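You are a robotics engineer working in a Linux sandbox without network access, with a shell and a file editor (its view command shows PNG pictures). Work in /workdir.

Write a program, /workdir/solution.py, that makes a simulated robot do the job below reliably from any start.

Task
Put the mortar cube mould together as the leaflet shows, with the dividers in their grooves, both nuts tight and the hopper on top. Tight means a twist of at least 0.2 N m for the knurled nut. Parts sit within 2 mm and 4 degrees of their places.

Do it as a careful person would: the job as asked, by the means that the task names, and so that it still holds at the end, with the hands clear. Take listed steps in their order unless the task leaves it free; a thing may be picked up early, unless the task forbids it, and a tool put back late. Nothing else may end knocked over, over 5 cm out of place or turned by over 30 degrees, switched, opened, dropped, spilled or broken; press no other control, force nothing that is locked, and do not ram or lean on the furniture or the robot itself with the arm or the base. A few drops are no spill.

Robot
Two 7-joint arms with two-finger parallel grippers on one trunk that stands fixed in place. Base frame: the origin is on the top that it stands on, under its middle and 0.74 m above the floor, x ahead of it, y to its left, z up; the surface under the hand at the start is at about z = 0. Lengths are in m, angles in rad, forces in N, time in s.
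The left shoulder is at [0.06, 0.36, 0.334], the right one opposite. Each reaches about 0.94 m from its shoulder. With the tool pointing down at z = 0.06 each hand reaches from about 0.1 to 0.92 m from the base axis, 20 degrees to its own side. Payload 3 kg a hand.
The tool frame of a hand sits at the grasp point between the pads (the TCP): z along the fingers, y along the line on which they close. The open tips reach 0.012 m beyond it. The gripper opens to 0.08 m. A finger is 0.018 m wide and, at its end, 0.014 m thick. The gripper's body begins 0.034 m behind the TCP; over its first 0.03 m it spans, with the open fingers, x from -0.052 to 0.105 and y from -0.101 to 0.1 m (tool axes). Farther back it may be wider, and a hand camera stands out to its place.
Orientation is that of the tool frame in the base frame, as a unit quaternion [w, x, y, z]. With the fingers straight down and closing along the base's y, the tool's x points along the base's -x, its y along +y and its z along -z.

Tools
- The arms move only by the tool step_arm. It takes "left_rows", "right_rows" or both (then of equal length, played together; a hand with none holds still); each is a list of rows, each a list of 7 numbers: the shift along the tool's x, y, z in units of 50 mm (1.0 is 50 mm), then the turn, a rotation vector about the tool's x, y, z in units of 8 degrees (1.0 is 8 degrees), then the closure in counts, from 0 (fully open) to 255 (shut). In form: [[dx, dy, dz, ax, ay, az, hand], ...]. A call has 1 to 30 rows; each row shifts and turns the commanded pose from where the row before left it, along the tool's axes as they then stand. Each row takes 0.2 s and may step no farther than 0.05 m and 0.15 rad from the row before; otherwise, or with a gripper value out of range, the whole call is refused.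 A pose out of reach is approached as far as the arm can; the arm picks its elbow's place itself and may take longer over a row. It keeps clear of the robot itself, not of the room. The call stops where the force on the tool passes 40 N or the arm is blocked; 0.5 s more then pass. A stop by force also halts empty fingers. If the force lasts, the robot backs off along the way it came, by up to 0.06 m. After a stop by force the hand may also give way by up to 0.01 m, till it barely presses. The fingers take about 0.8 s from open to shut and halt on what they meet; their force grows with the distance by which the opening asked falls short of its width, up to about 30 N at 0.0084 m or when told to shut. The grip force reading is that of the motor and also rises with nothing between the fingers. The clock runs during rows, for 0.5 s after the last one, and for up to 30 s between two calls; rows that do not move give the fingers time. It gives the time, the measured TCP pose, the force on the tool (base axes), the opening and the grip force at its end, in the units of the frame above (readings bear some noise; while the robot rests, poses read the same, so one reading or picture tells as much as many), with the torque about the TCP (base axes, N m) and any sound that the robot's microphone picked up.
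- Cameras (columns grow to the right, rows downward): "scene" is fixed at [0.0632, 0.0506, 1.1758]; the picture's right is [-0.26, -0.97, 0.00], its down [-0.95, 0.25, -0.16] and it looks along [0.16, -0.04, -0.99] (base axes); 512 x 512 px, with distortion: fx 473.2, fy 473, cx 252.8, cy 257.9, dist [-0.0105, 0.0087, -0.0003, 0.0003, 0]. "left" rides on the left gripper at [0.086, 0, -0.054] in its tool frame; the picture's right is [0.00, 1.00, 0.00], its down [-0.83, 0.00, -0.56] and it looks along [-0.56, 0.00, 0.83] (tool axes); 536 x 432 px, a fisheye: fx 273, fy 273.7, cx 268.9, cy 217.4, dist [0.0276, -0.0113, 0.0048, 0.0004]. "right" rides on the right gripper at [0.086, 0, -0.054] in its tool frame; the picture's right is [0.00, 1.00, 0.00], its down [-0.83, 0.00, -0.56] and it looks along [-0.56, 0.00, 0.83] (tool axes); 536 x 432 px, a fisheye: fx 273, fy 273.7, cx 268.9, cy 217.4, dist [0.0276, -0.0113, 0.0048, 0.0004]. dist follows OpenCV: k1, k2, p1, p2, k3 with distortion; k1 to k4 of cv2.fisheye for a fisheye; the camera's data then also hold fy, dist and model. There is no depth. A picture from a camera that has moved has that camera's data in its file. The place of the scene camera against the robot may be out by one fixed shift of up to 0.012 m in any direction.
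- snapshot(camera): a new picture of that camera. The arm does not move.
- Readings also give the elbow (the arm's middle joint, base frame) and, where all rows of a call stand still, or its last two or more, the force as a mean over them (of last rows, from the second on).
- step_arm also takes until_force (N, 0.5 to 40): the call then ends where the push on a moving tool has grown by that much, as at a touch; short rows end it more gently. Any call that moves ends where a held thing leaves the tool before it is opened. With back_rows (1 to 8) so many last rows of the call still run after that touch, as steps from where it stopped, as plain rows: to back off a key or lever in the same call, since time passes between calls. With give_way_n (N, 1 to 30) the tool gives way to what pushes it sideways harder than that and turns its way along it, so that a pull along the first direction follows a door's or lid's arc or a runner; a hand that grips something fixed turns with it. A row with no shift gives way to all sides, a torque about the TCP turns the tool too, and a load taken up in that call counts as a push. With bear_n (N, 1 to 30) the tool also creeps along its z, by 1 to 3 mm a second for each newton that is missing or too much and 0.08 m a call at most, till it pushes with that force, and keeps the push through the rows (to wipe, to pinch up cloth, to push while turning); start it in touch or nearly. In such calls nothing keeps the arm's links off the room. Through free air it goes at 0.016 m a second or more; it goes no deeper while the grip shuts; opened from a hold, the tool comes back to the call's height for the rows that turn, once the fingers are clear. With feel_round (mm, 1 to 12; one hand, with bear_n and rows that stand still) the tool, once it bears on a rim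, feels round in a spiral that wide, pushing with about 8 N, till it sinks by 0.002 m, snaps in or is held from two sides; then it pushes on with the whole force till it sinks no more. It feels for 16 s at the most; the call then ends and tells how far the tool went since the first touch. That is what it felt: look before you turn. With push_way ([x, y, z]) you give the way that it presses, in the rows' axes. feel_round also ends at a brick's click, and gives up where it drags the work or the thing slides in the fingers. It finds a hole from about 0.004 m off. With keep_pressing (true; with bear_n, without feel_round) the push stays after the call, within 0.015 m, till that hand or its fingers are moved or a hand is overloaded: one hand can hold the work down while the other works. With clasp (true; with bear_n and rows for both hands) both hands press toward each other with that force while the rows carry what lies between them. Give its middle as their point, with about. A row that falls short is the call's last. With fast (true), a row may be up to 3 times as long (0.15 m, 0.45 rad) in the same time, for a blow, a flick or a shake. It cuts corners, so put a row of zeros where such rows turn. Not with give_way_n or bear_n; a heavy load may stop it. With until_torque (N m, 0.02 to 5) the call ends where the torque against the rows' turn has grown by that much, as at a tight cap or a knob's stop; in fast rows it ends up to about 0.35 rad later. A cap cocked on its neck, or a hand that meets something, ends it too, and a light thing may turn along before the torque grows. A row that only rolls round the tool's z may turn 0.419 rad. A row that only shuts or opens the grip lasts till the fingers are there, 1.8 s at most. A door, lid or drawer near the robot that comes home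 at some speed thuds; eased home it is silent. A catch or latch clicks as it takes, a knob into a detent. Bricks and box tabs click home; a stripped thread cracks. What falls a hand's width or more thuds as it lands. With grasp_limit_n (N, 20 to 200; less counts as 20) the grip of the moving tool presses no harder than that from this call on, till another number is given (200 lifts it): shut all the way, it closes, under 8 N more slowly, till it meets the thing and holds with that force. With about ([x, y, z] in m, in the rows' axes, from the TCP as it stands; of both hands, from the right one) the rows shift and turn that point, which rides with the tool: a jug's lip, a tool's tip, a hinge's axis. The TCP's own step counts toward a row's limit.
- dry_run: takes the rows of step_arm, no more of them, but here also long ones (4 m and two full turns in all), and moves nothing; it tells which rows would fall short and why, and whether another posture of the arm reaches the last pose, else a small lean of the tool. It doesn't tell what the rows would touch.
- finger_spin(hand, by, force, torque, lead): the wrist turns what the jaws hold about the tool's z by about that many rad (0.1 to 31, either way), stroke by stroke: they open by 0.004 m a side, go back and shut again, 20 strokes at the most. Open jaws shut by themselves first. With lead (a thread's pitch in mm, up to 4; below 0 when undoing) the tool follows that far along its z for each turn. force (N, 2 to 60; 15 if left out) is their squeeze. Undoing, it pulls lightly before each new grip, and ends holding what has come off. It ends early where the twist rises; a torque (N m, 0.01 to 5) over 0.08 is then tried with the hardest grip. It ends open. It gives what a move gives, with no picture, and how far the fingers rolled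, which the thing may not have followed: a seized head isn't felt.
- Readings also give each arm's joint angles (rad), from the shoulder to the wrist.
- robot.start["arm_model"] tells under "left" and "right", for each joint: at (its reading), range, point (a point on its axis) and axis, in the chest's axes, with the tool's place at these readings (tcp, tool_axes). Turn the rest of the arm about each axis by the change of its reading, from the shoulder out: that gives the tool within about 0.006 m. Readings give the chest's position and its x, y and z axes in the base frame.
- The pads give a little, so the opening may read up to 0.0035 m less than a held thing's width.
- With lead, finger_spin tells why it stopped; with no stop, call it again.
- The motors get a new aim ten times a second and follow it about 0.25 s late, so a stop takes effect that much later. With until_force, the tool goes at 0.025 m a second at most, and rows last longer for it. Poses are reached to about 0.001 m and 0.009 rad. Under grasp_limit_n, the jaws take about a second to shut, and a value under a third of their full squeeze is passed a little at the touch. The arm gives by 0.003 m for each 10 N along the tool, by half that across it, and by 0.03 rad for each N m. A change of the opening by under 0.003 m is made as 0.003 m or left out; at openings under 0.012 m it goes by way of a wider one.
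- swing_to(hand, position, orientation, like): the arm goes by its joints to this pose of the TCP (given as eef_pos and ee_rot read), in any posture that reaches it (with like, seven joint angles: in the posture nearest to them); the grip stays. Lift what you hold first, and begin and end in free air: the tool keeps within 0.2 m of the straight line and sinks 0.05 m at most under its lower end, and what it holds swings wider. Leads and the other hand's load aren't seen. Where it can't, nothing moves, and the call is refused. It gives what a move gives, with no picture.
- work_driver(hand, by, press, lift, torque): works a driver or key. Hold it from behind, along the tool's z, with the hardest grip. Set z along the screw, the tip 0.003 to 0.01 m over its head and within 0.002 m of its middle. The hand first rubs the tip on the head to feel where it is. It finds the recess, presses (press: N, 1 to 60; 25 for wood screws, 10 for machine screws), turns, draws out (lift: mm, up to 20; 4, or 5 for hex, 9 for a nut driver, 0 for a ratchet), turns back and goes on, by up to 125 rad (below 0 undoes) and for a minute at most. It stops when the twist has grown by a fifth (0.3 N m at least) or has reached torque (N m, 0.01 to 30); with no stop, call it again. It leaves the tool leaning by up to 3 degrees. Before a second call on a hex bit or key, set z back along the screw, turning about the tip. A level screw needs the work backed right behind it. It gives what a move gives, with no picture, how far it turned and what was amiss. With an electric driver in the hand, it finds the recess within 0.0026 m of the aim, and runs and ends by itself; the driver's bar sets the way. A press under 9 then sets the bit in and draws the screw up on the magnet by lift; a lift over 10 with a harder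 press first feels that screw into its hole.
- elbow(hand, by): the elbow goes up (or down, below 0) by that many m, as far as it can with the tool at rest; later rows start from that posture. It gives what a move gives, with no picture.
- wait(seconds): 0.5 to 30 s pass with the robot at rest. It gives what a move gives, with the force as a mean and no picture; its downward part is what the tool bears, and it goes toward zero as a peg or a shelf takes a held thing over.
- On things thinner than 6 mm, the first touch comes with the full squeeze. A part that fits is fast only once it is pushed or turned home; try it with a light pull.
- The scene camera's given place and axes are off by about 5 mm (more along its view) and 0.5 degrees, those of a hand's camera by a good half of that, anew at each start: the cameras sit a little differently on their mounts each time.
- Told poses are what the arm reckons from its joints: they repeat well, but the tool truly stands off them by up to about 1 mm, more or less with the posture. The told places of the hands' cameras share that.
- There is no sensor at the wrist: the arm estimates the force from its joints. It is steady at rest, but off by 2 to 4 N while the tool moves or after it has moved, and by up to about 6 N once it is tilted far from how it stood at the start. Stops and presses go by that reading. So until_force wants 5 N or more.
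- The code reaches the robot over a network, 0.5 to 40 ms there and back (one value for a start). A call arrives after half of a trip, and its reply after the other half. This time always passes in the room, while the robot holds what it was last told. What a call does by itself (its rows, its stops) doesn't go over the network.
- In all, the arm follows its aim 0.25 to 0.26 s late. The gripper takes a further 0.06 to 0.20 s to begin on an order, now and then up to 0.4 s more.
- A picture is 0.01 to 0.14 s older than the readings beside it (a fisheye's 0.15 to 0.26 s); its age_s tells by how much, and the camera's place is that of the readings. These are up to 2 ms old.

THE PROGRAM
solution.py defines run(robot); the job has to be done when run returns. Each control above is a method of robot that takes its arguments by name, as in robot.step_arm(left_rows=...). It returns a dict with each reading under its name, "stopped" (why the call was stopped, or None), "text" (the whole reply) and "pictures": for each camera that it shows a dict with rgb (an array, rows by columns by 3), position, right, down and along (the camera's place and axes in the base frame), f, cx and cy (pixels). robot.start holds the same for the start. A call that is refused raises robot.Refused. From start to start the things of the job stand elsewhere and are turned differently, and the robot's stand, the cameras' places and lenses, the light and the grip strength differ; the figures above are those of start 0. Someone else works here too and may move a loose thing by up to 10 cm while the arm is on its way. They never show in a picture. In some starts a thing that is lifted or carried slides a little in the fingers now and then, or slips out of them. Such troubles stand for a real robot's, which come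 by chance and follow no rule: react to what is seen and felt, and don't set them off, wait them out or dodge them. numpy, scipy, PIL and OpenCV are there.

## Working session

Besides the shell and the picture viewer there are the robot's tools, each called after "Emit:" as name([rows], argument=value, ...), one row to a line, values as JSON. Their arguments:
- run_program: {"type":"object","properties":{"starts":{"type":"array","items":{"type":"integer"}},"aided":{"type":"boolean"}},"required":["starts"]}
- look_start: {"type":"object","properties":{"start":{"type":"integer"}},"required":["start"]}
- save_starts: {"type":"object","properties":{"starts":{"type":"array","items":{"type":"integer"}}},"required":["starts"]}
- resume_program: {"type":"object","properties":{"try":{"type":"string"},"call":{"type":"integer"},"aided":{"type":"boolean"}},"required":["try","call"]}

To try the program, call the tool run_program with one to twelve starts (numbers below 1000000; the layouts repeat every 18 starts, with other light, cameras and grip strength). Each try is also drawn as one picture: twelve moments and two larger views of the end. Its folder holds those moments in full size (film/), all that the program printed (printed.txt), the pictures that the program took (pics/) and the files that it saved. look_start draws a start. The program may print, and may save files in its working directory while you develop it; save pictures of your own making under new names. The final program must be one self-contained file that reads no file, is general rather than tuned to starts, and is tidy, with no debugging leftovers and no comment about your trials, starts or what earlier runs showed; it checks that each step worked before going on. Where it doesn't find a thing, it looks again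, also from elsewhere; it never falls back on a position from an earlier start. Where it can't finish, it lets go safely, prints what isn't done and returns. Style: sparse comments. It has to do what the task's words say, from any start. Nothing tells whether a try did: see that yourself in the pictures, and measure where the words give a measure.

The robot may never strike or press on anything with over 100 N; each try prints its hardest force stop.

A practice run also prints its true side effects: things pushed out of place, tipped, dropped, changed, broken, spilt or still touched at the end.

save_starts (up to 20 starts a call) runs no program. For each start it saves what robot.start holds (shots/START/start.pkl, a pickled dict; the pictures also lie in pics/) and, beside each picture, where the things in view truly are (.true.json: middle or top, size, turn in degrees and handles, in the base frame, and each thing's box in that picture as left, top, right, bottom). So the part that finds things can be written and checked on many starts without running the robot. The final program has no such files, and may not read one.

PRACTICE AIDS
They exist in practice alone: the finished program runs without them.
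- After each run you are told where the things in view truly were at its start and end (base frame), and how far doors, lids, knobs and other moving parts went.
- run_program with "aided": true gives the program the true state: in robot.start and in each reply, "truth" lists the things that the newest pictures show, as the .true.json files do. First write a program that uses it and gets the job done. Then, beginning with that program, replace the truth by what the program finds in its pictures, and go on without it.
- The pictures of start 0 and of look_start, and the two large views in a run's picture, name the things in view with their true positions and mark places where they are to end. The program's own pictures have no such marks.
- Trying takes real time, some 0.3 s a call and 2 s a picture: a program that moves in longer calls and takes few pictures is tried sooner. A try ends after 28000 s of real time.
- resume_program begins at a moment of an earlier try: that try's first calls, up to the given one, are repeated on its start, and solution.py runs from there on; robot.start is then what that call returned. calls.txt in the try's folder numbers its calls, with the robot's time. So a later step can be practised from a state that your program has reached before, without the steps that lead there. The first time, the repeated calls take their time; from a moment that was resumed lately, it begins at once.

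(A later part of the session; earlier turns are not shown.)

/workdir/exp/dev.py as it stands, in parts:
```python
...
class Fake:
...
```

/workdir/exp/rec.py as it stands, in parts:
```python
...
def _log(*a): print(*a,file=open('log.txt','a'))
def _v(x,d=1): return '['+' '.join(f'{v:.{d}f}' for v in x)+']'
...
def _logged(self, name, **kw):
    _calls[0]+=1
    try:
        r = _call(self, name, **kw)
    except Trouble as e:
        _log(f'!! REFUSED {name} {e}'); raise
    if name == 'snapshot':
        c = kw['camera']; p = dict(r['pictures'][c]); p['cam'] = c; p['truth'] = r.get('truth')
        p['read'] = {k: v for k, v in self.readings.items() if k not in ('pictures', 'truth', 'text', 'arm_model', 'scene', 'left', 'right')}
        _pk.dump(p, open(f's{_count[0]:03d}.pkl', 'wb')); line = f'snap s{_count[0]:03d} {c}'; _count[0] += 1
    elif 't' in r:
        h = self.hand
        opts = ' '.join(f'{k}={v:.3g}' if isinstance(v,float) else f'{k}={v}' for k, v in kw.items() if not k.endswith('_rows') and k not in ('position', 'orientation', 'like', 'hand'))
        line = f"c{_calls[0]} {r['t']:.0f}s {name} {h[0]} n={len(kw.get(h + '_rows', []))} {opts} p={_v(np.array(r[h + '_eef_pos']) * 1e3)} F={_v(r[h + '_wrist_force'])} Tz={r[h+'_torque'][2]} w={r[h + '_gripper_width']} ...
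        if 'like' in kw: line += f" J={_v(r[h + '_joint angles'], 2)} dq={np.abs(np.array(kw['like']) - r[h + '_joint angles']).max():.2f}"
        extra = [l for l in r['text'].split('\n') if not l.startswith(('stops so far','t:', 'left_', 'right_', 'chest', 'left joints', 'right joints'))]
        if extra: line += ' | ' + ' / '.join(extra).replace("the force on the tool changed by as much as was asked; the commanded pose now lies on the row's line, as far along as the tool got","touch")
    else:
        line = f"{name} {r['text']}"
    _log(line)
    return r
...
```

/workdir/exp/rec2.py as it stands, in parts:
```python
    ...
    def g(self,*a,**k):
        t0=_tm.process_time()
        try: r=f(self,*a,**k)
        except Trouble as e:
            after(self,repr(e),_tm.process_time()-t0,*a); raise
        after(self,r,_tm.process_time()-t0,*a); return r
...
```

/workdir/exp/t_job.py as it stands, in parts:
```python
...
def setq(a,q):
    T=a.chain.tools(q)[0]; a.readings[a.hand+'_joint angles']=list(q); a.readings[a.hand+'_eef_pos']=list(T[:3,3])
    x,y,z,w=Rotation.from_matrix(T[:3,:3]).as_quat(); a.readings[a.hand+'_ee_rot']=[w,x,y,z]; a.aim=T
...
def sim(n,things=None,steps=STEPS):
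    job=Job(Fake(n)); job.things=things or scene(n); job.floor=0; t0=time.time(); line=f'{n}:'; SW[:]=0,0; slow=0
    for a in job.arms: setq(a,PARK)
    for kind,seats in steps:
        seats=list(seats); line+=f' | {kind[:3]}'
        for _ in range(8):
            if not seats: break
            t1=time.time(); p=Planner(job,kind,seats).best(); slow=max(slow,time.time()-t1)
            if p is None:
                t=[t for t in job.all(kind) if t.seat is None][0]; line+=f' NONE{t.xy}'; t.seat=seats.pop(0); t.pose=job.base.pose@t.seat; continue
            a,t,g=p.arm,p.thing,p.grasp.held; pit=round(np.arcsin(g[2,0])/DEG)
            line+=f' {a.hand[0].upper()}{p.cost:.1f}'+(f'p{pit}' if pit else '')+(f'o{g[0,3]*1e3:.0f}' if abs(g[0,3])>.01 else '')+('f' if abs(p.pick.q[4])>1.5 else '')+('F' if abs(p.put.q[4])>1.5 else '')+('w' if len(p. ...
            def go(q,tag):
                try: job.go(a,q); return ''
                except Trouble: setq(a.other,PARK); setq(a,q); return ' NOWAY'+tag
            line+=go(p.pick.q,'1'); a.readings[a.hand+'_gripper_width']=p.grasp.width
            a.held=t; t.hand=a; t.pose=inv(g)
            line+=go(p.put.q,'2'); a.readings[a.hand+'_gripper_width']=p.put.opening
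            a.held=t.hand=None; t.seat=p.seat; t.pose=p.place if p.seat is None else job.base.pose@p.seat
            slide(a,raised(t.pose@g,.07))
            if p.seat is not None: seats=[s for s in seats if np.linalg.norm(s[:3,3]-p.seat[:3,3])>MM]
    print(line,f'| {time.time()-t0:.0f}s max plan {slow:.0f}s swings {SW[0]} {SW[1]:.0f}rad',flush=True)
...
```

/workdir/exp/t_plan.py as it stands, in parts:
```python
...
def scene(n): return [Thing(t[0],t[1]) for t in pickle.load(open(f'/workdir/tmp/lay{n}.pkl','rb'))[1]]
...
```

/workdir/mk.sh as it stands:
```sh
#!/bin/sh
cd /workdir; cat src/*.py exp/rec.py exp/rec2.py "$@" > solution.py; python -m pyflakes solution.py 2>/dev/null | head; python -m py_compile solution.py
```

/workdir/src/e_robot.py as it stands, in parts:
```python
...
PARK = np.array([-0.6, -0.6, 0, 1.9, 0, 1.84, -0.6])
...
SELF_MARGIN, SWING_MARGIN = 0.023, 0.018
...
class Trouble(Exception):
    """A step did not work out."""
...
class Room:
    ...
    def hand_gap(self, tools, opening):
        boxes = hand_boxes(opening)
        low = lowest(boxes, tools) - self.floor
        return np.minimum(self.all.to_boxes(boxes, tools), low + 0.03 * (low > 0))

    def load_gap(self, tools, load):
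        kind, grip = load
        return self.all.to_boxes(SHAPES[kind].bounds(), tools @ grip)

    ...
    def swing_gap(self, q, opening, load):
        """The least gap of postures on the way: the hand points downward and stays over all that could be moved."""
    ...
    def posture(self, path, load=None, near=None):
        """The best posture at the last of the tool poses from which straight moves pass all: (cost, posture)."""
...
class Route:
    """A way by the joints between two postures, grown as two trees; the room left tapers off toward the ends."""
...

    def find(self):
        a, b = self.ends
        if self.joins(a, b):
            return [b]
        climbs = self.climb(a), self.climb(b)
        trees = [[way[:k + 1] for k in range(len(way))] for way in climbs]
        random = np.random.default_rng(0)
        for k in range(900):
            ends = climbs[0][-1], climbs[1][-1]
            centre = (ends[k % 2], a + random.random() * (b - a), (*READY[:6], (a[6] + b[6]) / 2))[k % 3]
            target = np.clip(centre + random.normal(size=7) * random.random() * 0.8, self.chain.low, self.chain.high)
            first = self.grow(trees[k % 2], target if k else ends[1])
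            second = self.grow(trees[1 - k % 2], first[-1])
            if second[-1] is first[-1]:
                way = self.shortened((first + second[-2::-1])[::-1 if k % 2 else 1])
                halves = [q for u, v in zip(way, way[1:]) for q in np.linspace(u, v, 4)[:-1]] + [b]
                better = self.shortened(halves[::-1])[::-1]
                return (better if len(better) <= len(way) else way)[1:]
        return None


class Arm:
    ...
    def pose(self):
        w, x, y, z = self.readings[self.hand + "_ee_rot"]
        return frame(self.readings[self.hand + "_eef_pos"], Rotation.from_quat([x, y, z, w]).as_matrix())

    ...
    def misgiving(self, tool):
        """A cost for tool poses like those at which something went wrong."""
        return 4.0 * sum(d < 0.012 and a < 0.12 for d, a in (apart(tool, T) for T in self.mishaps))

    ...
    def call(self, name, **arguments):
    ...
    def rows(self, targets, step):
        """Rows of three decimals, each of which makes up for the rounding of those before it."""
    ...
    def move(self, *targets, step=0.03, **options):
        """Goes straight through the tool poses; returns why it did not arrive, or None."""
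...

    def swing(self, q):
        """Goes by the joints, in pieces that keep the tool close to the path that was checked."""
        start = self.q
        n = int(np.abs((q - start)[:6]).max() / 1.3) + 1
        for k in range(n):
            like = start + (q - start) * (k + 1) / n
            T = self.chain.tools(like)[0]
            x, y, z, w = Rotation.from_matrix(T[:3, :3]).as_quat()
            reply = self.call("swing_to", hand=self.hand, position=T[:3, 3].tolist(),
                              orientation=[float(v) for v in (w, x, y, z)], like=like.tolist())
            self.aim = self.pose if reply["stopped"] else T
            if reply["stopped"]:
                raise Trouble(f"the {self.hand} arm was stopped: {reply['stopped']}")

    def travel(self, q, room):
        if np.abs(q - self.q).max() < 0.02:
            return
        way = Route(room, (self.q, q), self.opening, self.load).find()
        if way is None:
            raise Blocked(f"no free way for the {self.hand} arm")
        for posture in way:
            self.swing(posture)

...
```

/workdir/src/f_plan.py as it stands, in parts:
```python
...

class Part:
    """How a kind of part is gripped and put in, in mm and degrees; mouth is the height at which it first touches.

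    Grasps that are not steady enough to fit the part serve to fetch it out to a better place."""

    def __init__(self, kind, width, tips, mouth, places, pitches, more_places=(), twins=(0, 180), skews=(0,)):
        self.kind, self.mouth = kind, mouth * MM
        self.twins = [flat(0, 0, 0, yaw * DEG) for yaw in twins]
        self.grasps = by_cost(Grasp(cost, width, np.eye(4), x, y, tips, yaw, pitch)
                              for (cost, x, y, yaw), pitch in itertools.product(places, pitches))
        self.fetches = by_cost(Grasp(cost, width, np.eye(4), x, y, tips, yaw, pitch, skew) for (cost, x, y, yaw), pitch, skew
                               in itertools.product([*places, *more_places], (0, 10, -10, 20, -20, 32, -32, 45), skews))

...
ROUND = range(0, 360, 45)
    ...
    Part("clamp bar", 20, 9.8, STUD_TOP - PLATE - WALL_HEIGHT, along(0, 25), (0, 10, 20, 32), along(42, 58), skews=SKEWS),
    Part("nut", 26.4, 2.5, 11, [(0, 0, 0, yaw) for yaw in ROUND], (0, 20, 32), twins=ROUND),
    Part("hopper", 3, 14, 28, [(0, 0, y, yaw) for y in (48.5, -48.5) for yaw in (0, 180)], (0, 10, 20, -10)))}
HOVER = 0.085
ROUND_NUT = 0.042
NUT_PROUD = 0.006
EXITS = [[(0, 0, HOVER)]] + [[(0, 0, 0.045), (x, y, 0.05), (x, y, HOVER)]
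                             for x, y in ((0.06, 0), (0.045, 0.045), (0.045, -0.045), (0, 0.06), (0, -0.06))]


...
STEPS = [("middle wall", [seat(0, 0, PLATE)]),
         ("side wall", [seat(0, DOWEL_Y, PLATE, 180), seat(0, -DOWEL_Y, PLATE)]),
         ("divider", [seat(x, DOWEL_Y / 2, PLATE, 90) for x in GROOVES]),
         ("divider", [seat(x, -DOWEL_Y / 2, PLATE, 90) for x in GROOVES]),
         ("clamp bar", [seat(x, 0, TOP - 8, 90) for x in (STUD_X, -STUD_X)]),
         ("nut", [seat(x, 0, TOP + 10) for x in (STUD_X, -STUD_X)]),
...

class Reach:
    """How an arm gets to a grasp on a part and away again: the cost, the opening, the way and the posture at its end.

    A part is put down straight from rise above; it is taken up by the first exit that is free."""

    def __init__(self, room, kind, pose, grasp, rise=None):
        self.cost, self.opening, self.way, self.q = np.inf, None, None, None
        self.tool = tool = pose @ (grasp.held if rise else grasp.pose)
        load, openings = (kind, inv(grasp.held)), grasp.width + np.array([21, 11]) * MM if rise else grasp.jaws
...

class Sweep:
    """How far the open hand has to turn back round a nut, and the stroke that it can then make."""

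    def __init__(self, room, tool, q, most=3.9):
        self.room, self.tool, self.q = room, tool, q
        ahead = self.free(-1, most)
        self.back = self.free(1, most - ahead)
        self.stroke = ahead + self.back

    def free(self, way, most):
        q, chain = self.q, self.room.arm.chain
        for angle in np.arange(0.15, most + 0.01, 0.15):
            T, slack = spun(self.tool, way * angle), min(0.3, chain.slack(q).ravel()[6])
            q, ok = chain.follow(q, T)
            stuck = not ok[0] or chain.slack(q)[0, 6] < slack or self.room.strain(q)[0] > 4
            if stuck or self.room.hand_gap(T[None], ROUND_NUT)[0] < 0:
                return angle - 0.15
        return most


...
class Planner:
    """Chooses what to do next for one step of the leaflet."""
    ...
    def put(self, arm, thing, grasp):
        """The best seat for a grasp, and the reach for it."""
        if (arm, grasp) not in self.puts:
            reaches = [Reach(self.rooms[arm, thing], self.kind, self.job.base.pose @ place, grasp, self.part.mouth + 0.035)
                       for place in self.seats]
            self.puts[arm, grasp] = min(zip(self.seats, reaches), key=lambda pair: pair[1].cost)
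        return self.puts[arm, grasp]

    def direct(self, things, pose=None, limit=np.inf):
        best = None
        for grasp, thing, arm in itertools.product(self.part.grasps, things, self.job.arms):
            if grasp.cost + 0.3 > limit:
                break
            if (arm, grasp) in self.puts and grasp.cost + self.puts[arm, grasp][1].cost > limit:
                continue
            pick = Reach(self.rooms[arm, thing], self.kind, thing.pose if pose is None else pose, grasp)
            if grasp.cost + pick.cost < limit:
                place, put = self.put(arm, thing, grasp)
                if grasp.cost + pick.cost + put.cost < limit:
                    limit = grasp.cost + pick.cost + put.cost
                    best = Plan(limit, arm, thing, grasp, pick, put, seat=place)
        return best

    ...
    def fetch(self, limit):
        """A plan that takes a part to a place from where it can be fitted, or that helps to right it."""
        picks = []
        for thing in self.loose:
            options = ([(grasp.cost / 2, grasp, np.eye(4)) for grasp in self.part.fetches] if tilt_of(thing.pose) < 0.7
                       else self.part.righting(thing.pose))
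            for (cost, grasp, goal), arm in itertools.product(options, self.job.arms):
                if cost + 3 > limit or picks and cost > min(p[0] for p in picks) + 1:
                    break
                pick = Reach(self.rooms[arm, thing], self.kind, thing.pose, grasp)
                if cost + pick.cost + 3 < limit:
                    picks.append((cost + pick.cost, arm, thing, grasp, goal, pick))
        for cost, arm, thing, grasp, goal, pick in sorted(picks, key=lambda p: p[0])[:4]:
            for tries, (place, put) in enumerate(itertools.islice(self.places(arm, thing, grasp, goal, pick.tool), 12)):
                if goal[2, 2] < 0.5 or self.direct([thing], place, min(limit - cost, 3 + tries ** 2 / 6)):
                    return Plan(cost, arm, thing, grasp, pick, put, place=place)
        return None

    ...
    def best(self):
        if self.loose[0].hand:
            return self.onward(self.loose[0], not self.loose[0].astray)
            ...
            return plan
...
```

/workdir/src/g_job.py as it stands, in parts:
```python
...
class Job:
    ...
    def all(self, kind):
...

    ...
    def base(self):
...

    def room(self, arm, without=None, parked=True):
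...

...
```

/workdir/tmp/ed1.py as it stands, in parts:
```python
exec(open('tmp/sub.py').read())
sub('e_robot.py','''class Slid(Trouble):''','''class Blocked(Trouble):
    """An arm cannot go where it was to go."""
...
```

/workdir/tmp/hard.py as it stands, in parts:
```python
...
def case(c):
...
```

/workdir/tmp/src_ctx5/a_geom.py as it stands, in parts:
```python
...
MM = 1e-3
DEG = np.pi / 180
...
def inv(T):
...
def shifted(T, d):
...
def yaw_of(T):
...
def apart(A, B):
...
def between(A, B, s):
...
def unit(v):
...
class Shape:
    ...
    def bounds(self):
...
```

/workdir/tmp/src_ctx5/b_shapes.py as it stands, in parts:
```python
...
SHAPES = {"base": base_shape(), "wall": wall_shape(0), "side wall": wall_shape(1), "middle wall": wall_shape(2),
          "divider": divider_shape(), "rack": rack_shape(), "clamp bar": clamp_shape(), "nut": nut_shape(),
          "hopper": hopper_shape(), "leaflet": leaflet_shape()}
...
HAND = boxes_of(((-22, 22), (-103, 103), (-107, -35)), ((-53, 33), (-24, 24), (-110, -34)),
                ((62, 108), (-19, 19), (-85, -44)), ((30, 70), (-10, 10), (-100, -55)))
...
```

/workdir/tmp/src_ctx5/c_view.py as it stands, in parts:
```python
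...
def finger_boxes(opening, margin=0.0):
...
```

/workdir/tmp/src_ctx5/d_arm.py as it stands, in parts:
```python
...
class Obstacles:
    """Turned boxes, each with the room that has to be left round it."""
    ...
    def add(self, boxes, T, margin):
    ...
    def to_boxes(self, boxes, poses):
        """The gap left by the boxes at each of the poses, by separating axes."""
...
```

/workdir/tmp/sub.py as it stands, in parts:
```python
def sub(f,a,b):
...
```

View /workdir/tmp/m.png

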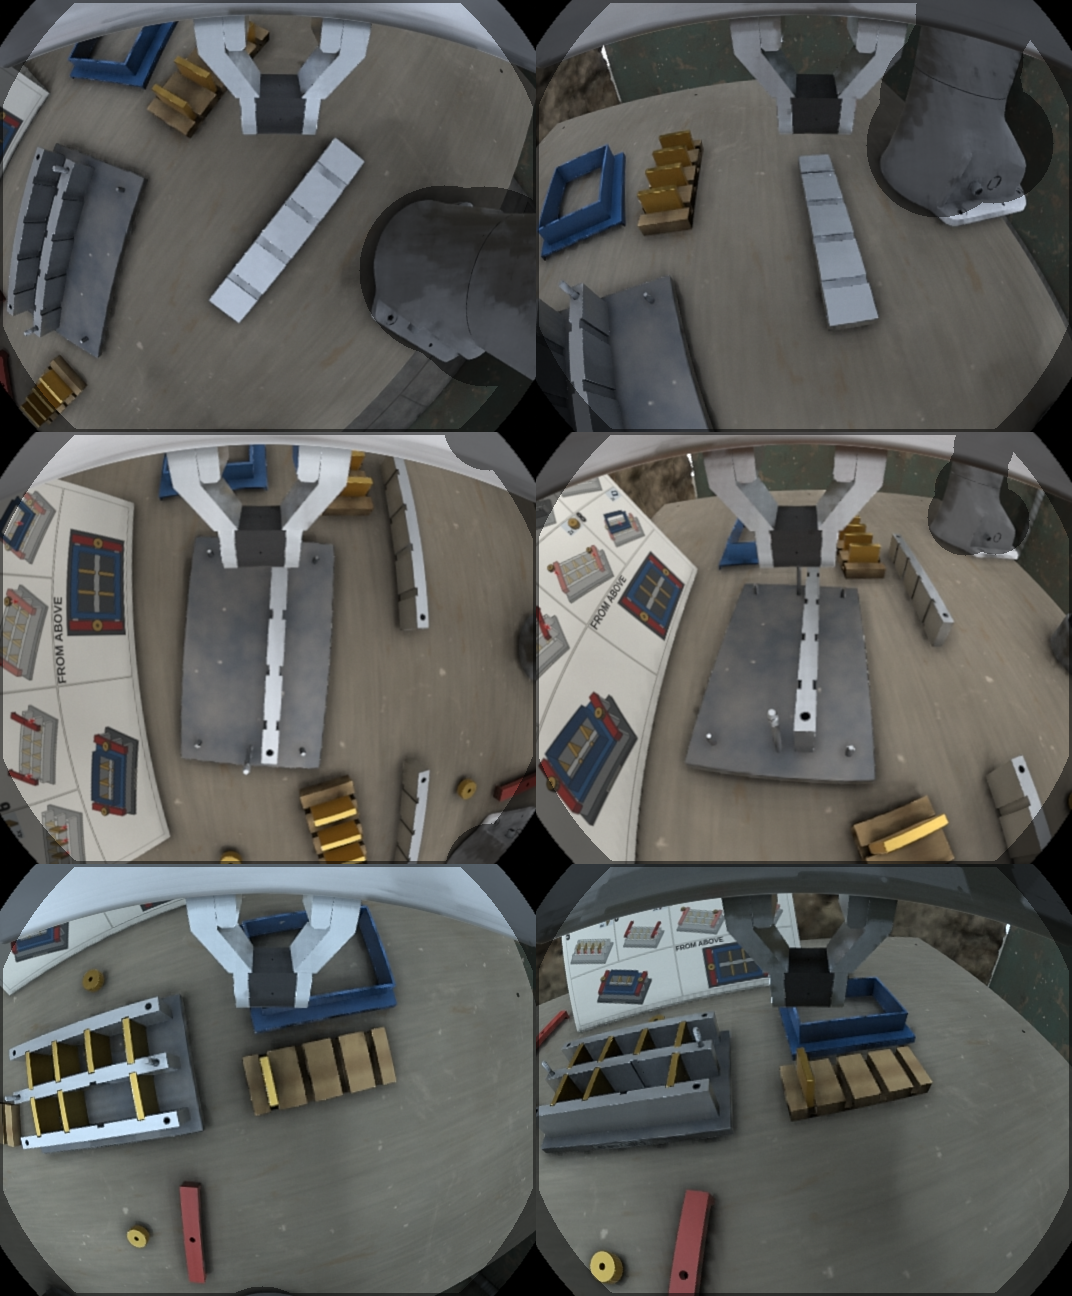

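```bash
cd /workdir && export OMP_NUM_THREADS=1; cp -r src tmp/src_ctx6; cat tmp/hard.py tmp/hard2.py; cat exp/t_plan.py | head -20; python tmp/top.py 10 7 4 6 2 1; grep -h "REFUSED swing" runs/016_*/log.txt | cut -c1-260 | sort | uniq -c
```

```text
exec(open('/workdir/exp/t_job.py').read().split("if __name__=='__main__':\n    for n")[0])
CASES={'10':('clamp bar',(0,.22)),'7':('nut',(.14,.24)),'4':('divider',(.2,.46)),'6':('side wall',(.007,.188)),'2':('middle wall',(.03,.155)),'6d':('divider',(.1,-.01))}
def case(c):
    n=int(c.rstrip('d')); kind,xy=CASES[c]; job=Job(Fake(n)); job.things=scene(n); job.floor=0
    for a in job.arms: setq(a,PARK)
    t=min(job.all(kind),key=lambda t:np.hypot(*(t.xy-xy))); order=[k for k,_ in STEPS]
    job.things=[u for u in job.things if u is t or u.kind not in order or order.index(u.kind)>order.index(kind)]
    return job,t
if __name__=='__main__':
  for c in sys.argv[1:]:
    job,t=case(c); kind=t.kind; g0=PARTS[kind].grasps[0]; w=g0.width/MM; tips=g0.pose[2,3]/MM-12
    half=SHAPES[kind].extent()[0,1,0]/MM
    for park in (PARK,np.r_[-1.6,PARK[1:]],np.r_[-2.5,PARK[1:]],np.r_[.6,PARK[1:]]):
      out=[]
      for a in job.arms:
        room=Room(a,[u for u in job.things if u is not t],0,park)
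        for x,yaw,p,sk in itertools.product((0,) if kind=='nut' else (0,half-10,10-half,half-25,25-half) if half>30 else (0,12,-12),range(0,360,20) if kind=='nut' else (0,180),(-55,-45,-32,-20,0,20,32,45,55,65),(0,) if kind in('nut','divider') else (0,25,-25,45,-45)):
            r=Reach(room,kind,t.pose,Grasp(0,w,np.eye(4),x,0,tips,yaw,p,sk))
            if np.isfinite(r.cost): out.append((round(r.cost,1),f'{a.hand[0]} x{x:.0f} y{yaw} p{p} s{sk}'+'w'*(len(r.way)>1)))
      print(c,park[0],len(out),*['%.1f %s;'%o for o in sorted(out)[:7]],flush=True)
import sys; __name__='x'
exec(open('/workdir/tmp/hard.py').read())
def parts(room,q,load):
    chain=room.arm.chain; balls,tools=chain.balls(q),chain.tools(q)
    links=balls[:,(LINK>=3)&(LINK<=6)]; oth=np.repeat(room.other,len(balls),0)
    return dict(tall=room.all.to_balls(links),high=(links[...,2]-links[...,3]).min(1)-.02,ll=ball_gaps(balls[:,(LINK>=2)&(LINK<=6)],room.other)-SELF_MARGIN,own=ball_gaps(links[:,-6:],balls[:,LINK<=2])-SELF_MARGIN,
      hown=boxes_to_balls(HAND,tools,balls[:,LINK<=3])-SELF_MARGIN,hoth=boxes_to_balls(HAND,tools,oth)-SELF_MARGIN,load=boxes_to_balls(SHAPES[load[0]].bounds(),tools@load[1],np.concatenate([balls[:,LINK<=3],oth],1)))
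for c in sys.argv[1:]:
    job,t=case(c); kind=t.kind; g0=PARTS[kind].grasps[0]; w=g0.width/MM; tips=g0.pose[2,3]/MM-12; print(c,t.xy,yaw_of(t.pose)/DEG)
    if kind=='nut': t.pose=flat(*t.xy)
    half=SHAPES[kind].extent()[0,1,0]/MM; out=[]
    for a in job.arms:
        room=Room(a,[u for u in job.things if u is not t],0,PARK)
        for x,yaw,p,sk in itertools.product((0,) if kind=='nut' else (half-6,6-half),range(0,360,20) if kind=='nut' else (0,180),(-45,-32,-20,0,20,32,45,55,65),(0,) if kind in('nut','divider') else (0,25,-25,45,-45)):
            g=Grasp(0,w,np.eye(4),x,0,tips,yaw,p,sk); tool=t.pose@g.pose; hg=room.hand_gap(tool[None],g.jaws[1])[0]
            q=a.chain.postures(tool)
            if hg<-.01 or not len(q): continue
            P=parts(room,q,(kind,inv(g.held))); m=np.min(list(P.values()),0); i=np.argmax(m)
            out.append((min(hg,m[i]),f'{a.hand[0]} x{x:.0f} y{yaw} p{p} s{sk} hand {hg*1e3:.0f} '+' '.join(f'{k} {v[i]*1e3:.0f}' for k,v in P.items() if v[i]<.01)))
    for o in sorted(out)[::-1][:12]: print('  %.0f %s'%(o[0]*1e3,o[1]))
exec(open('/workdir/exp/dev.py').read())
def scene(n): return [Thing(t[0],t[1]) for t in pickle.load(open(f'/workdir/tmp/lay{n}.pkl','rb'))[1]]
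if __name__=='__main__': pass
      5 !! REFUSED swing_to the left arm refused: it found no way there; nothing moved
      1 !! REFUSED swing_to the middle wall slipped out of the fingers
```

View /workdir/tmp/m.png

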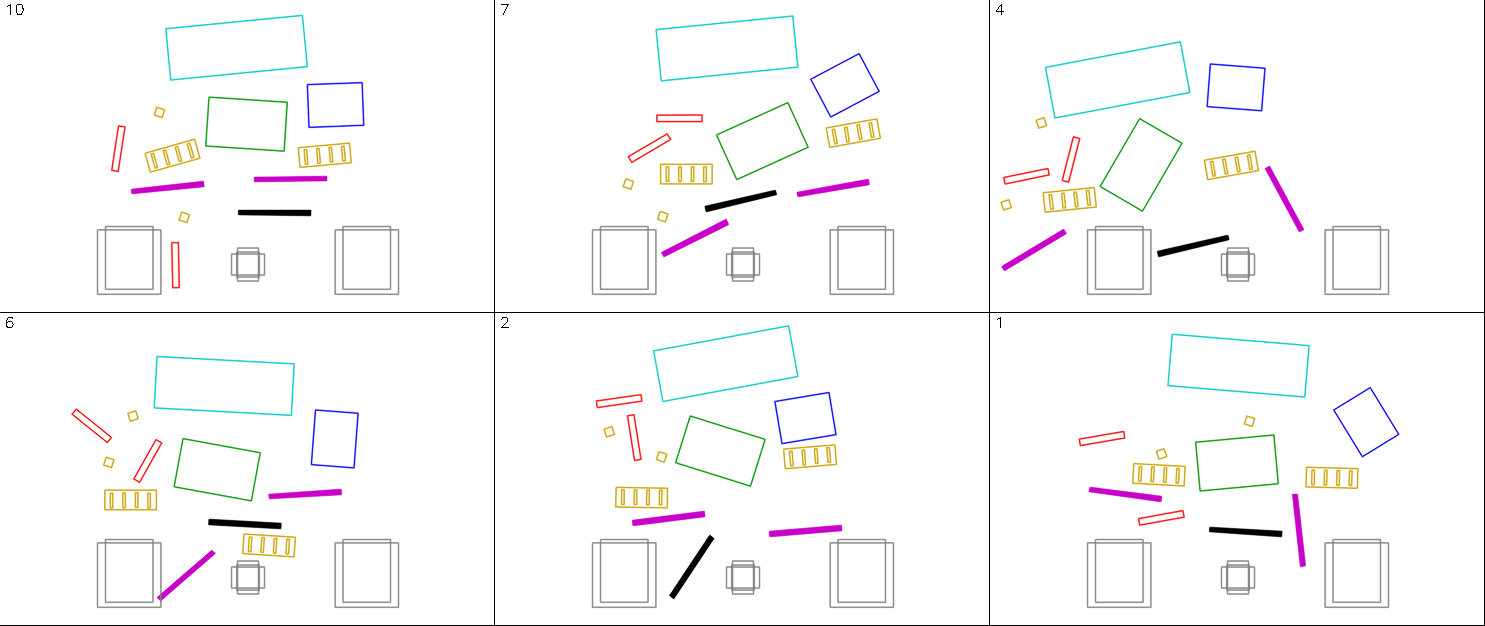

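```bash
cd /workdir && export OMP_NUM_THREADS=1; (timeout 500 python tmp/hard2.py 10 6 2 > tmp/h2.txt &) ; timeout 560 python tmp/hard.py 6 2 7 4 6d 2>&1 | cut -c1-250; cat tmp/h2.txt
```

```text
6 -0.6 11 0.6 r x99 y0 p55 s45; 0.7 l x99 y0 p55 s45; 1.1 r x84 y180 p20 s0; 1.8 r x84 y0 p-20 s0; 1.8 r x99 y0 p-20 s0; 1.8 r x99 y180 p20 s0; 2.4 l x-99 y0 p45 s-45;
6 -1.6 11 0.6 r x99 y0 p55 s45; 0.7 l x99 y0 p55 s45; 0.8 r x84 y180 p20 s0; 1.4 r x84 y0 p-20 s0; 1.7 r x99 y180 p20 s0; 1.8 r x99 y0 p-20 s0; 2.4 l x-99 y0 p45 s-45;
6 -2.5 7 0.6 r x99 y0 p55 s45; 0.7 l x99 y0 p55 s45; 2.4 l x-99 y0 p45 s-45; 3.0 l x84 y180 p0 s0; 3.3 r x-99 y0 p45 s-45; 3.5 l x84 y0 p0 s0; 4.8 l x99 y0 p-20 s0w;
6 0.6 9 0.6 r x99 y0 p55 s45; 0.7 l x99 y0 p55 s45; 2.2 r x99 y0 p-20 s0; 2.2 r x99 y180 p20 s0; 2.4 l x-99 y0 p45 s-45; 3.0 l x84 y180 p0 s0; 3.3 r x-99 y0 p45 s-45;
2 -0.6 58 0.1 r x84 y0 p20 s45; 0.1 r x84 y0 p32 s45; 0.1 r x99 y0 p20 s45; 0.1 r x99 y0 p32 s45; 0.1 r x99 y180 p-20 s25; 0.1 r x99 y180 p-20 s45; 0.2 r x84 y0 p32 s25;
2 -1.6 58 0.1 r x84 y0 p20 s45; 0.1 r x84 y0 p32 s45; 0.1 r x99 y0 p20 s45; 0.1 r x99 y0 p32 s45; 0.1 r x99 y180 p-20 s25; 0.1 r x99 y180 p-20 s45; 0.2 r x84 y0 p32 s25;
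2 -2.5 58 0.1 r x84 y0 p20 s45; 0.1 r x84 y0 p32 s45; 0.1 r x99 y0 p20 s45; 0.1 r x99 y0 p32 s45; 0.1 r x99 y180 p-20 s25; 0.1 r x99 y180 p-20 s45; 0.2 r x84 y0 p32 s25;
2 0.6 58 0.1 r x84 y0 p20 s45; 0.1 r x84 y0 p32 s45; 0.1 r x99 y0 p20 s45; 0.1 r x99 y0 p32 s45; 0.1 r x99 y180 p-20 s25; 0.1 r x99 y180 p-20 s45; 0.2 r x84 y0 p32 s25;
7 -0.6 0
7 -1.6 0
7 -2.5 0
7 0.6 0
4 -0.6 14 0.0 l x0 y0 p65 s0; 0.0 l x12 y0 p55 s0; 0.0 l x12 y0 p65 s0; 0.1 l x0 y0 p55 s0; 0.2 l x-12 y0 p65 s0; 0.2 l x12 y0 p45 s0; 0.3 l x-12 y0 p55 s0;
4 -1.6 14 0.0 l x0 y0 p65 s0; 0.0 l x12 y0 p55 s0; 0.0 l x12 y0 p65 s0; 0.1 l x0 y0 p55 s0; 0.2 l x-12 y0 p65 s0; 0.2 l x12 y0 p45 s0; 0.3 l x-12 y0 p55 s0;
4 -2.5 14 0.0 l x0 y0 p65 s0; 0.0 l x12 y0 p55 s0; 0.0 l x12 y0 p65 s0; 0.1 l x0 y0 p55 s0; 0.2 l x-12 y0 p65 s0; 0.2 l x12 y0 p45 s0; 0.3 l x-12 y0 p55 s0;
4 0.6 14 0.0 l x0 y0 p65 s0; 0.0 l x12 y0 p55 s0; 0.0 l x12 y0 p65 s0; 0.1 l x0 y0 p55 s0; 0.2 l x-12 y0 p65 s0; 0.2 l x12 y0 p45 s0; 0.3 l x-12 y0 p55 s0;
6d -0.6 12 0.2 l x0 y0 p55 s0; 0.2 l x12 y0 p55 s0; 0.2 l x12 y180 p-32 s0; 0.2 r x0 y0 p55 s0; 0.2 r x12 y0 p55 s0; 0.3 r x12 y180 p-32 s0; 0.6 l x12 y0 p45 s0;
6d -1.6 12 0.2 l x0 y0 p55 s0; 0.2 l x12 y0 p55 s0; 0.2 l x12 y180 p-32 s0; 0.2 r x0 y0 p55 s0; 0.2 r x12 y0 p55 s0; 0.3 r x12 y180 p-32 s0; 0.6 l x12 y0 p45 s0;
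6d -2.5 12 0.2 l x0 y0 p55 s0; 0.2 l x12 y0 p55 s0; 0.2 l x12 y180 p-32 s0; 0.2 r x0 y0 p55 s0; 0.2 r x12 y0 p55 s0; 0.3 r x12 y180 p-32 s0; 0.6 l x12 y0 p45 s0;
6d 0.6 12 0.2 l x0 y0 p55 s0; 0.2 l x12 y0 p55 s0; 0.2 l x12 y180 p-32 s0; 0.2 r x0 y0 p55 s0; 0.2 r x12 y0 p55 s0; 0.3 r x12 y180 p-32 s0; 0.6 l x12 y0 p45 s0;
10 [-0.    0.22] 1.2231108522428056
  -0 r x-62 y180 p32 s25 hand 5 hoth 0 load -0
  -0 r x-62 y0 p-32 s25 hand 5 hoth 0 load -0
  -0 l x-62 y180 p32 s25 hand 5 hown 0 load -0
  -0 l x-62 y180 p55 s25 hand 6 load -0
  -0 r x-62 y180 p55 s25 hand 6 load -0
  -0 l x-62 y180 p45 s25 hand 6 hown 9 load -0
  -0 r x-62 y180 p45 s25 hand 6 hoth 9 load -0
  -0 l x-62 y0 p-32 s25 hand 5 hown 0 load -0
  -8 r x-62 y0 p-20 s25 hand 5 hoth -8 load -0
  -8 r x-62 y180 p20 s25 hand 5 hoth -8 load -0
  -8 l x-62 y0 p-20 s25 hand 5 hown -8 load -0
  -8 l x-62 y180 p20 s25 hand 5 hown -8 load -0
6 [0.01 0.19] -49.0218801190149
  7 r x103 y180 p45 s0 hand 7 
  7 l x103 y180 p45 s0 hand 7 
  6 r x103 y180 p55 s0 hand 8 hoth 6
  6 l x103 y180 p55 s0 hand 8 own 7 hown 6
  5 r x103 y0 p45 s45 hand 5 
  5 l x103 y0 p45 s45 hand 5 
  5 r x103 y0 p55 s45 hand 5 
  5 l x103 y0 p55 s45 hand 5 
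  4 r x103 y0 p-32 s0 hand 4 
  4 l x103 y0 p-32 s0 hand 4 
  4 r x103 y180 p32 s0 hand 4 
  4 l x103 y180 p32 s0 hand 4 
2 [0.03 0.16] -33.62930469303075
  28 r x103 y180 p0 s45 hand 28 
  28 l x103 y180 p0 s45 hand 28 
  19 r x103 y0 p0 s45 hand 19 
  19 l x103 y0 p0 s45 hand 19 
  17 r x103 y180 p-20 s25 hand 17 
  17 l x103 y180 p-20 s25 hand 17 
  12 r x-103 y180 p-20 s-45 hand 28 
  11 r x-103 y180 p-32 s-45 hand 23 
  10 r x-103 y0 p32 s-45 hand 27 
  10 r x103 y0 p20 s45 hand 10 
  10 l x103 y0 p20 s45 hand 10 
  10 l x-103 y180 p-32 s-45 hand 23 
```

```bash
cd /workdir; for n in 38 42 47; do echo == $n; grep -B3 -A4 "REFUSED swing_to the left" runs/016_start$n/log.txt | cut -c1-200 | sed 's/F=.*w=/w=/' ; done | head -60
```

```text
== 38
# feel middle wall [0.0 0.5 -0.1][0.1 -0.1 -0.0] 0.87
c78 142s step_arm l n=3  p=[31.3 155.7 120.7] w=0.014
c79 145s swing_to l n=0  p=[193.9 146.9 129.5] w=0.014 J=[1.79 -0.06 -1.15 2.78 -2.59 -0.35 -2.43] dq=0.08
!! REFUSED swing_to the left arm refused: it found no way there; nothing moved
## c80 TROUBLE Blocked('the left arm refused: it found no way there; nothing moved')
## c80 plan middle wall left 0.1 from [-6 0] grasp [-0 -1] pitch 10 skew 0 seat [0 0] cpu 0
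!! REFUSED swing_to the left arm refused: it found no way there; nothing moved
## c81 TROUBLE Blocked('the left arm refused: it found no way there; nothing moved')
## c81 plan middle wall left 4.0 from [-6 0] grasp [-0 -1] pitch 10 skew 0 seat [0 0] cpu 0
!! REFUSED swing_to the left arm refused: it found no way there; nothing moved
!! Traceback (most recent call last):
  File "solution.py", line 2053, in _guard
    try: f(*a)
         ~^^^^
== 42
snap s036 left
# feel side wall [0.2 -0.4 -0.5][-0.2 -0.1 0.1] 0.89
c142 218s step_arm l n=3  p=[22.8 168.5 118.4] w=0.0141
!! REFUSED swing_to the left arm refused: it found no way there; nothing moved
!! Traceback (most recent call last):
  File "solution.py", line 2053, in _guard
    try: f(*a)
         ~^^^^
== 47
# feel nut [0.0 0.1 -0.0][0.0 -0.2 0.0] 0.93
c616 848s step_arm l n=7  p=[217.7 195.1 100.2] w=0.026 | stops so far: 1, the hardest at 46 N
c617 851s swing_to l n=0  p=[379.9 111.6 108.1] w=0.026 J=[0.21 0.16 0.63 2.62 1.82 -0.04 -0.71] dq=0.06 | stops so far: 1, the hardest at 46 N
!! REFUSED swing_to the left arm refused: it found no way there; nothing moved
## c618 TROUBLE Blocked('the left arm refused: it found no way there; nothing moved')
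## c618 plan nut left 0.0 from [-0 0] grasp [0 -0] pitch 0 skew 0 seat [-98 0] cpu 0
c619 853s swing_to l n=0  p=[424.7 20.6 126.7] w=0.026 J=[0.53 0.20 0.26 2.50 0.94 0.25 -0.06] dq=0.02 | stops so far: 1, the hardest at 46 N
c620 855s swing_to l n=0  p=[436.9 21.5 125.7] w=0.026 J=[0.85 0.23 -0.12 2.38 0.06 0.53 0.59] dq=0.02 | stops so far: 1, the hardest at 46 N
```

```bash
cd /workdir && export OMP_NUM_THREADS=1; python - <<'E'
exec(open('tmp/sub.py').read())
sub('f_plan.py','''EXITS = [[(0, 0, HOVER)]] + [[(0, 0, 0.045), (x, y, 0.05), (x, y, HOVER)]
                             for x, y in ((0.06, 0), (0.045, 0.045), (0.045, -0.045), (0, 0.06), (0, -0.06))]
''','')
s=open('src/f_plan.py').read()
a=s.index('class Reach:'); b=s.index('class Sweep:')
s=s[:a]+'''def exits(lift):
    """Ways from a grasp to free air as (cost, shifts), the plain one first."""
    over = lift + (0, 0, max(0.046 - lift[2], 0.001))
    yield 0, [lift, over + (0, 0, 0.04)]
    for length, a in itertools.product((0.06, 0.13, 0.2), np.radians((0, 30, -30, 60, -60, 90, -90))):
        out = over + (length * np.cos(a), length * np.sin(a), 0.003)
        yield 0.4 + 5 * length, [lift, over, out, out + (0, 0, 0.037)]


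def passing(path, step=0.015):
    return np.array([between(A, B, s) for A, B in zip(path, path[1:])
                     for s in np.linspace(0, 1, int(apart(A, B)[0] / step) + 2)])


class Reach:
    """How an arm gets to a grasp on a part and away again: the cost, the opening, the way and the posture at its end.

    A part is put down straight from rise above; it is taken up by the exit that leads out best."""

    def __init__(self, room, kind, pose, grasp, rise=None, limit=np.inf):
        self.cost, self.opening, self.way, self.q = np.inf, None, None, None
        self.tool = tool = pose @ (grasp.held if rise else grasp.pose)
        load, openings = (kind, inv(grasp.held)), grasp.width + np.array([21, 11]) * MM if rise else grasp.jaws
        if not 0.1 < np.linalg.norm(tool[:2, 3] - room.arm.chain.shoulder[:2]) < 0.93:
            return
        if room.hand_gap(tool[None], openings[-1])[0] < 0:
            return
        least = room.posture([tool], load)[0] + room.arm.misgiving(tool)
        turning = np.array([between(pose @ grasp.held, tool, s) for s in np.linspace(0, 1, 6)])
        if least >= limit or grasp.skew and np.diff(np.minimum(room.load_gap(turning, load), 0.003)).min() < -MM / 2:
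            return
        own = Obstacles()
        own.add(SHAPES[kind].bounds(), pose, 0.001)
        lifts = np.outer(np.arange(0.01, 0.07, 0.002), unit((0, 0, 1) - tool[2, 1] * tool[:3, 1]))
        clear = own.to_boxes(finger_boxes(0), np.array([shifted(tool, lift) for lift in lifts])) > 0.005
        lift = lifts[np.argmax(clear) if clear.any() else -1]
        for detour, way in [(0, [(0, 0, rise)])] if rise else exits(lift):
            if least + detour >= min(self.cost, limit):
                break
            path = [tool] + [shifted(tool, step) for step in way]
            tools = passing(path)
            carried = room.load_gap(tools, load)
            if not rise and carried.min() < min(carried[0] - 1.5 * MM, 0):
                continue
            gaps = [min(room.hand_gap(tools, jaws).min(), own.to_boxes(HAND, tools).min() + 0.004) for jaws in openings]
            costs = [0.3 * i + 150 * max(0.006 - gap, 0) if gap > 0 else np.inf for i, gap in enumerate(gaps)]
            strain, q = room.posture(path, load, room.arm.q) if np.isfinite(min(costs)) else (np.inf, None)
            if q is not None:
                hemmed = 0 if rise else 250 * max(SWING_MARGIN - room.swing_gap(q[None], openings[0], load)[0], 0)
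                cost = min(costs) + strain + detour + hemmed + room.arm.misgiving(tool)
                if cost < self.cost:
                    self.cost, self.opening, self.way, self.q = cost, openings[np.argmin(costs)], way, q


'''+s[b:]
s=s.replace("HOVER = 0.085\n","")
open('src/f_plan.py','w').write(s)
sub('f_plan.py','thing.pose if pose is None else pose, grasp)','thing.pose if pose is None else pose, grasp,\n                         limit=limit - grasp.cost)')
sub('f_plan.py','pick = Reach(self.rooms[arm, thing], self.kind, thing.pose, grasp)','pick = Reach(self.rooms[arm, thing], self.kind, thing.pose, grasp, limit=limit - cost - 3)')
sub('f_plan.py','(0, 10, -10, 20, -20, 32, -32, 45), skews))','FETCH_PITCHES, skews))')
sub('f_plan.py','class Part:','FETCH_PITCHES = (0, 10, -10, 20, -20, 26, -26, 32, -32, 45, 55, 65)\n\n\nclass Part:')
sub('f_plan.py','''[(0, 0, 0, yaw) for yaw in ROUND], (0, 20, 32), twins=ROUND),''','''[(0, 0, 0, yaw) for yaw in ROUND], (0, 20, 32),
         [(0.1, 0, 0, yaw + more) for yaw in ROUND for more in (15, 30)], ROUND),''')
sub('e_robot.py','''    def swing(self, q):
        """Goes by the joints, in pieces that keep the tool close to the path that was checked."""
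        start = self.q
        n = int(np.abs((q - start)[:6]).max() / 1.3) + 1
        for k in range(n):
            like = start + (q - start) * (k + 1) / n
            T = self.chain.tools(like)[0]
            x, y, z, w = Rotation.from_matrix(T[:3, :3]).as_quat()
            reply = self.call("swing_to", hand=self.hand, position=T[:3, 3].tolist(),
                              orientation=[float(v) for v in (w, x, y, z)], like=like.tolist())
            self.aim = self.pose if reply["stopped"] else T
            if reply["stopped"]:
                raise Trouble(f"the {self.hand} arm was stopped: {reply['stopped']}")
''','''    def swing(self, q, piece=1.3):
        """Goes by the joints, in pieces that keep the tool close to the path that was checked.

        A piece that is refused is cut up, and a short one is felt along in rows."""
        start = self.q
        n = int(np.abs((q - start) * (1, 1, 1, 1, 1, 1, 0.2)).max() / piece) + 1
        for like in np.linspace(start, q, n + 1)[1:]:
            T = self.chain.tools(like)[0]
            x, y, z, w = Rotation.from_matrix(T[:3, :3]).as_quat().tolist()
            try:
                stopped = self.call("swing_to", hand=self.hand, position=T[:3, 3].tolist(), orientation=[w, x, y, z],
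                                    like=like.tolist())["stopped"]
                self.aim = self.pose if stopped else T
            except Blocked:
                if piece > 0.3:
                    stopped = self.swing(like, 0.3)
                elif np.abs(self.q - like)[:4].max() < 0.6:
                    stopped = self.move(T, until_force=12)
                else:
                    raise
            if stopped:
                raise Trouble(f"the {self.hand} arm was stopped: {stopped}")
''')
sub('e_robot.py','''        way = Route(room, (self.q, q), self.opening, self.load).find()
''','''        way = Route(room, (self.q, q), self.opening, self.load).find(len(self.mishaps))
''')
sub('e_robot.py','def find(self):','def find(self, seed=0):')
sub('e_robot.py','default_rng(0)','default_rng(seed)')
sub('exp/rec.py',"_log(f'!! REFUSED {name} {e}')","_log(f'!! REFUSED {name} {e}',_v(kw.get('like',[]),2))")
sub('exp/t_job.py',"('w' if len(p.pick.way)>1 else '')","(f'w{np.hypot(*p.pick.way[-1][:2])*100:.0f}' if len(p.pick.way)>2 else '')")
E
grep -n "HOVER" src/*.py; (timeout 560 python exp/t_job.py 2 7 1 3 > tmp/j1.txt 2>&1 &); timeout 560 python exp/t_job.py 6 4 0 8; cat tmp/j1.txt
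```

```text
6: | mid R2.0p-10o46 | sid L0.1 R4.2o24 NOWAY1 NOWAY2 | div L1.6p-10 R1.8p-10 R2.2p-20 L2.3p-10w6 | div R3.6p-20w6 L4.1p32 L2.6p-26o12w6> L0.0 L2.3p-26o12w6> L0.2 | cla L0.9 R1.1 | nut L0.0 L1.1p20 | hop L0.1 | 93s max plan 13s swings 63 57rad
4: | mid R2.3p20w6 | sid L0.9p10 L1.7p20 | div R1.0 R1.0 R1.5 NONE[0.19 0.57] | div R0.0 L4.2p32 L4.9p32 L2.0p32o12> L3.9p10F | cla L1.2 NONE[0.32 0.51] | nut L0.3 NONE[0.43 0.6 ] | hop R0.1 | 267s max plan 138s swings 46 47rad
0: | mid R1.4o-24 | sid L0.1 L3.9p20o84> R1.1p10 | div L1.0 L1.0 L1.0 L1.0 | div L1.1 L0.0 L1.1 L0.3 | cla L1.7 R3.0p20o25 | nut L0.0 L0.0 | hop L0.3 | 86s max plan 16s swings 49 39rad
8: | mid L2.5p20w6 | sid R4.8p-10o-46f R4.3p26o-64s-25> R0.3p-10 | div L1.0 L1.0 L1.0 L0.0 | div R1.4p-10 R2.2p-20 R3.6p-20w6 L4.0p32 | cla L0.9 R2.0 | nut L0.2 L0.0 | hop L0.1 | 108s max plan 53s swings 48 50rad
2: | mid L3.0p10f | sid L0.6p-10 R0.7p-10o24 | div L1.0 L1.0 L1.1 L0.0 | div R1.1 R1.6 R2.1p-20 R1.3p-20 | cla L0.9 R0.9 | nut L0.0 R0.8 | hop L0.1 | 70s max plan 14s swings 53 53rad
7: | mid L0.2p10 | sid R0.9p10 L2.2p-10o-46 | div R1.0 R0.0 R1.1 R0.0 | div L1.2 L0.0 L1.3 R0.2 | cla L0.9 R0.9 | nut R2.5p32 R2.1p-26> R0.0 | hop R0.1 | 76s max plan 18s swings 50 46rad
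1: | mid L2.5p-10o46 | sid L0.7p10o24 L6.2p20o-46fw6 | div L1.0 R1.0 R0.0 R1.0 | div R0.1 L1.1 L1.2 L0.3p10 | cla L0.9 R2.4p10o25 | nut R0.2 R0.6 | hop R0.1 | 58s max plan 13s swings 43 34rad
3: | mid R0.0 | sid R1.4p10 R2.0p20o24 | div R1.0 R1.0 R1.0 R0.1 | div L1.0 L0.0 L1.0 L0.2 | cla L0.9 R4.1p-20o-42w6s25> R0.9 | nut L0.0 L0.2 | hop R0.1 | 77s max plan 21s swings 46 36rad
```

```bash
cd /workdir && export OMP_NUM_THREADS=1; cat > tmp/d1.py <<'E'
import sys; __name__='x'
exec(open('/workdir/tmp/hard.py').read())
job,t=case('6')
pl=Planner(job,'side wall',STEPS[1][1][:1]); p=pl.direct([t]); print(p and (p.cost,p.pick.q,p.pick.tool[:3,3]))
job=Job(Fake(4)); job.things=scene(4); job.floor=0
for a in job.arms: setq(a,PARK)
print(job.base.xy,yaw_of(job.base.pose)/DEG)
for kind,seats in STEPS:
    for s in seats:
        t=[t for t in job.all(kind) if t.seat is None][0]
        pl=Planner(job,kind,[s]); out=[]
        for a in job.arms:
            c=min((g.cost+pl.put(a,t,g)[1].cost,round(np.arcsin(g.held[2,0])/DEG)) for g in pl.part.grasps); out.append('%.1f p%d'%c)
        print(kind,(job.base.pose@s)[:2,3],out); t.seat=s; t.pose=job.base.pose@s
E
timeout 500 python tmp/d1.py
```

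```text
(np.float64(4.241511979430443), array([-0.17, -1.26,  1.71,  2.18,  1.39,  1.29,  1.69]), array([0.02, 0.17, 0.03]))
[0.3  0.29] 149.80942883674132
middle wall [0.3  0.29] ['1.2 p20', '0.2 p0']
side wall [0.27 0.25] ['1.3 p20', '0.0 p0']
side wall [0.33 0.34] ['0.9 p10', '0.1 p0']
divider [0.35 0.23] ['0.5 p0', '0.0 p0']
divider [0.31 0.26] ['1.7 p10', '0.0 p0']
divider [0.27 0.28] ['2.3 p0', '0.4 p0']
divider [0.23 0.31] ['inf p-20', 'inf p-20']
divider [0.38 0.28] ['0.4 p0', '0.0 p0']
divider [0.34 0.31] ['1.0 p-10', '0.0 p0']
divider [0.29 0.33] ['2.3 p0', '0.5 p0']
divider [0.25 0.35] ['3.1 p-10', 'inf p-20']
clamp bar [0.22 0.34] ['inf p0', 'inf p0']
clamp bar [0.39 0.24] ['1.1 p0', '0.9 p0']
nut [0.22 0.34] ['inf p0', '2.9 p32']
nut [0.39 0.24] ['0.2 p0', '0.0 p0']
hopper [0.3  0.29] ['1.0 p-10', '0.1 p0']
```

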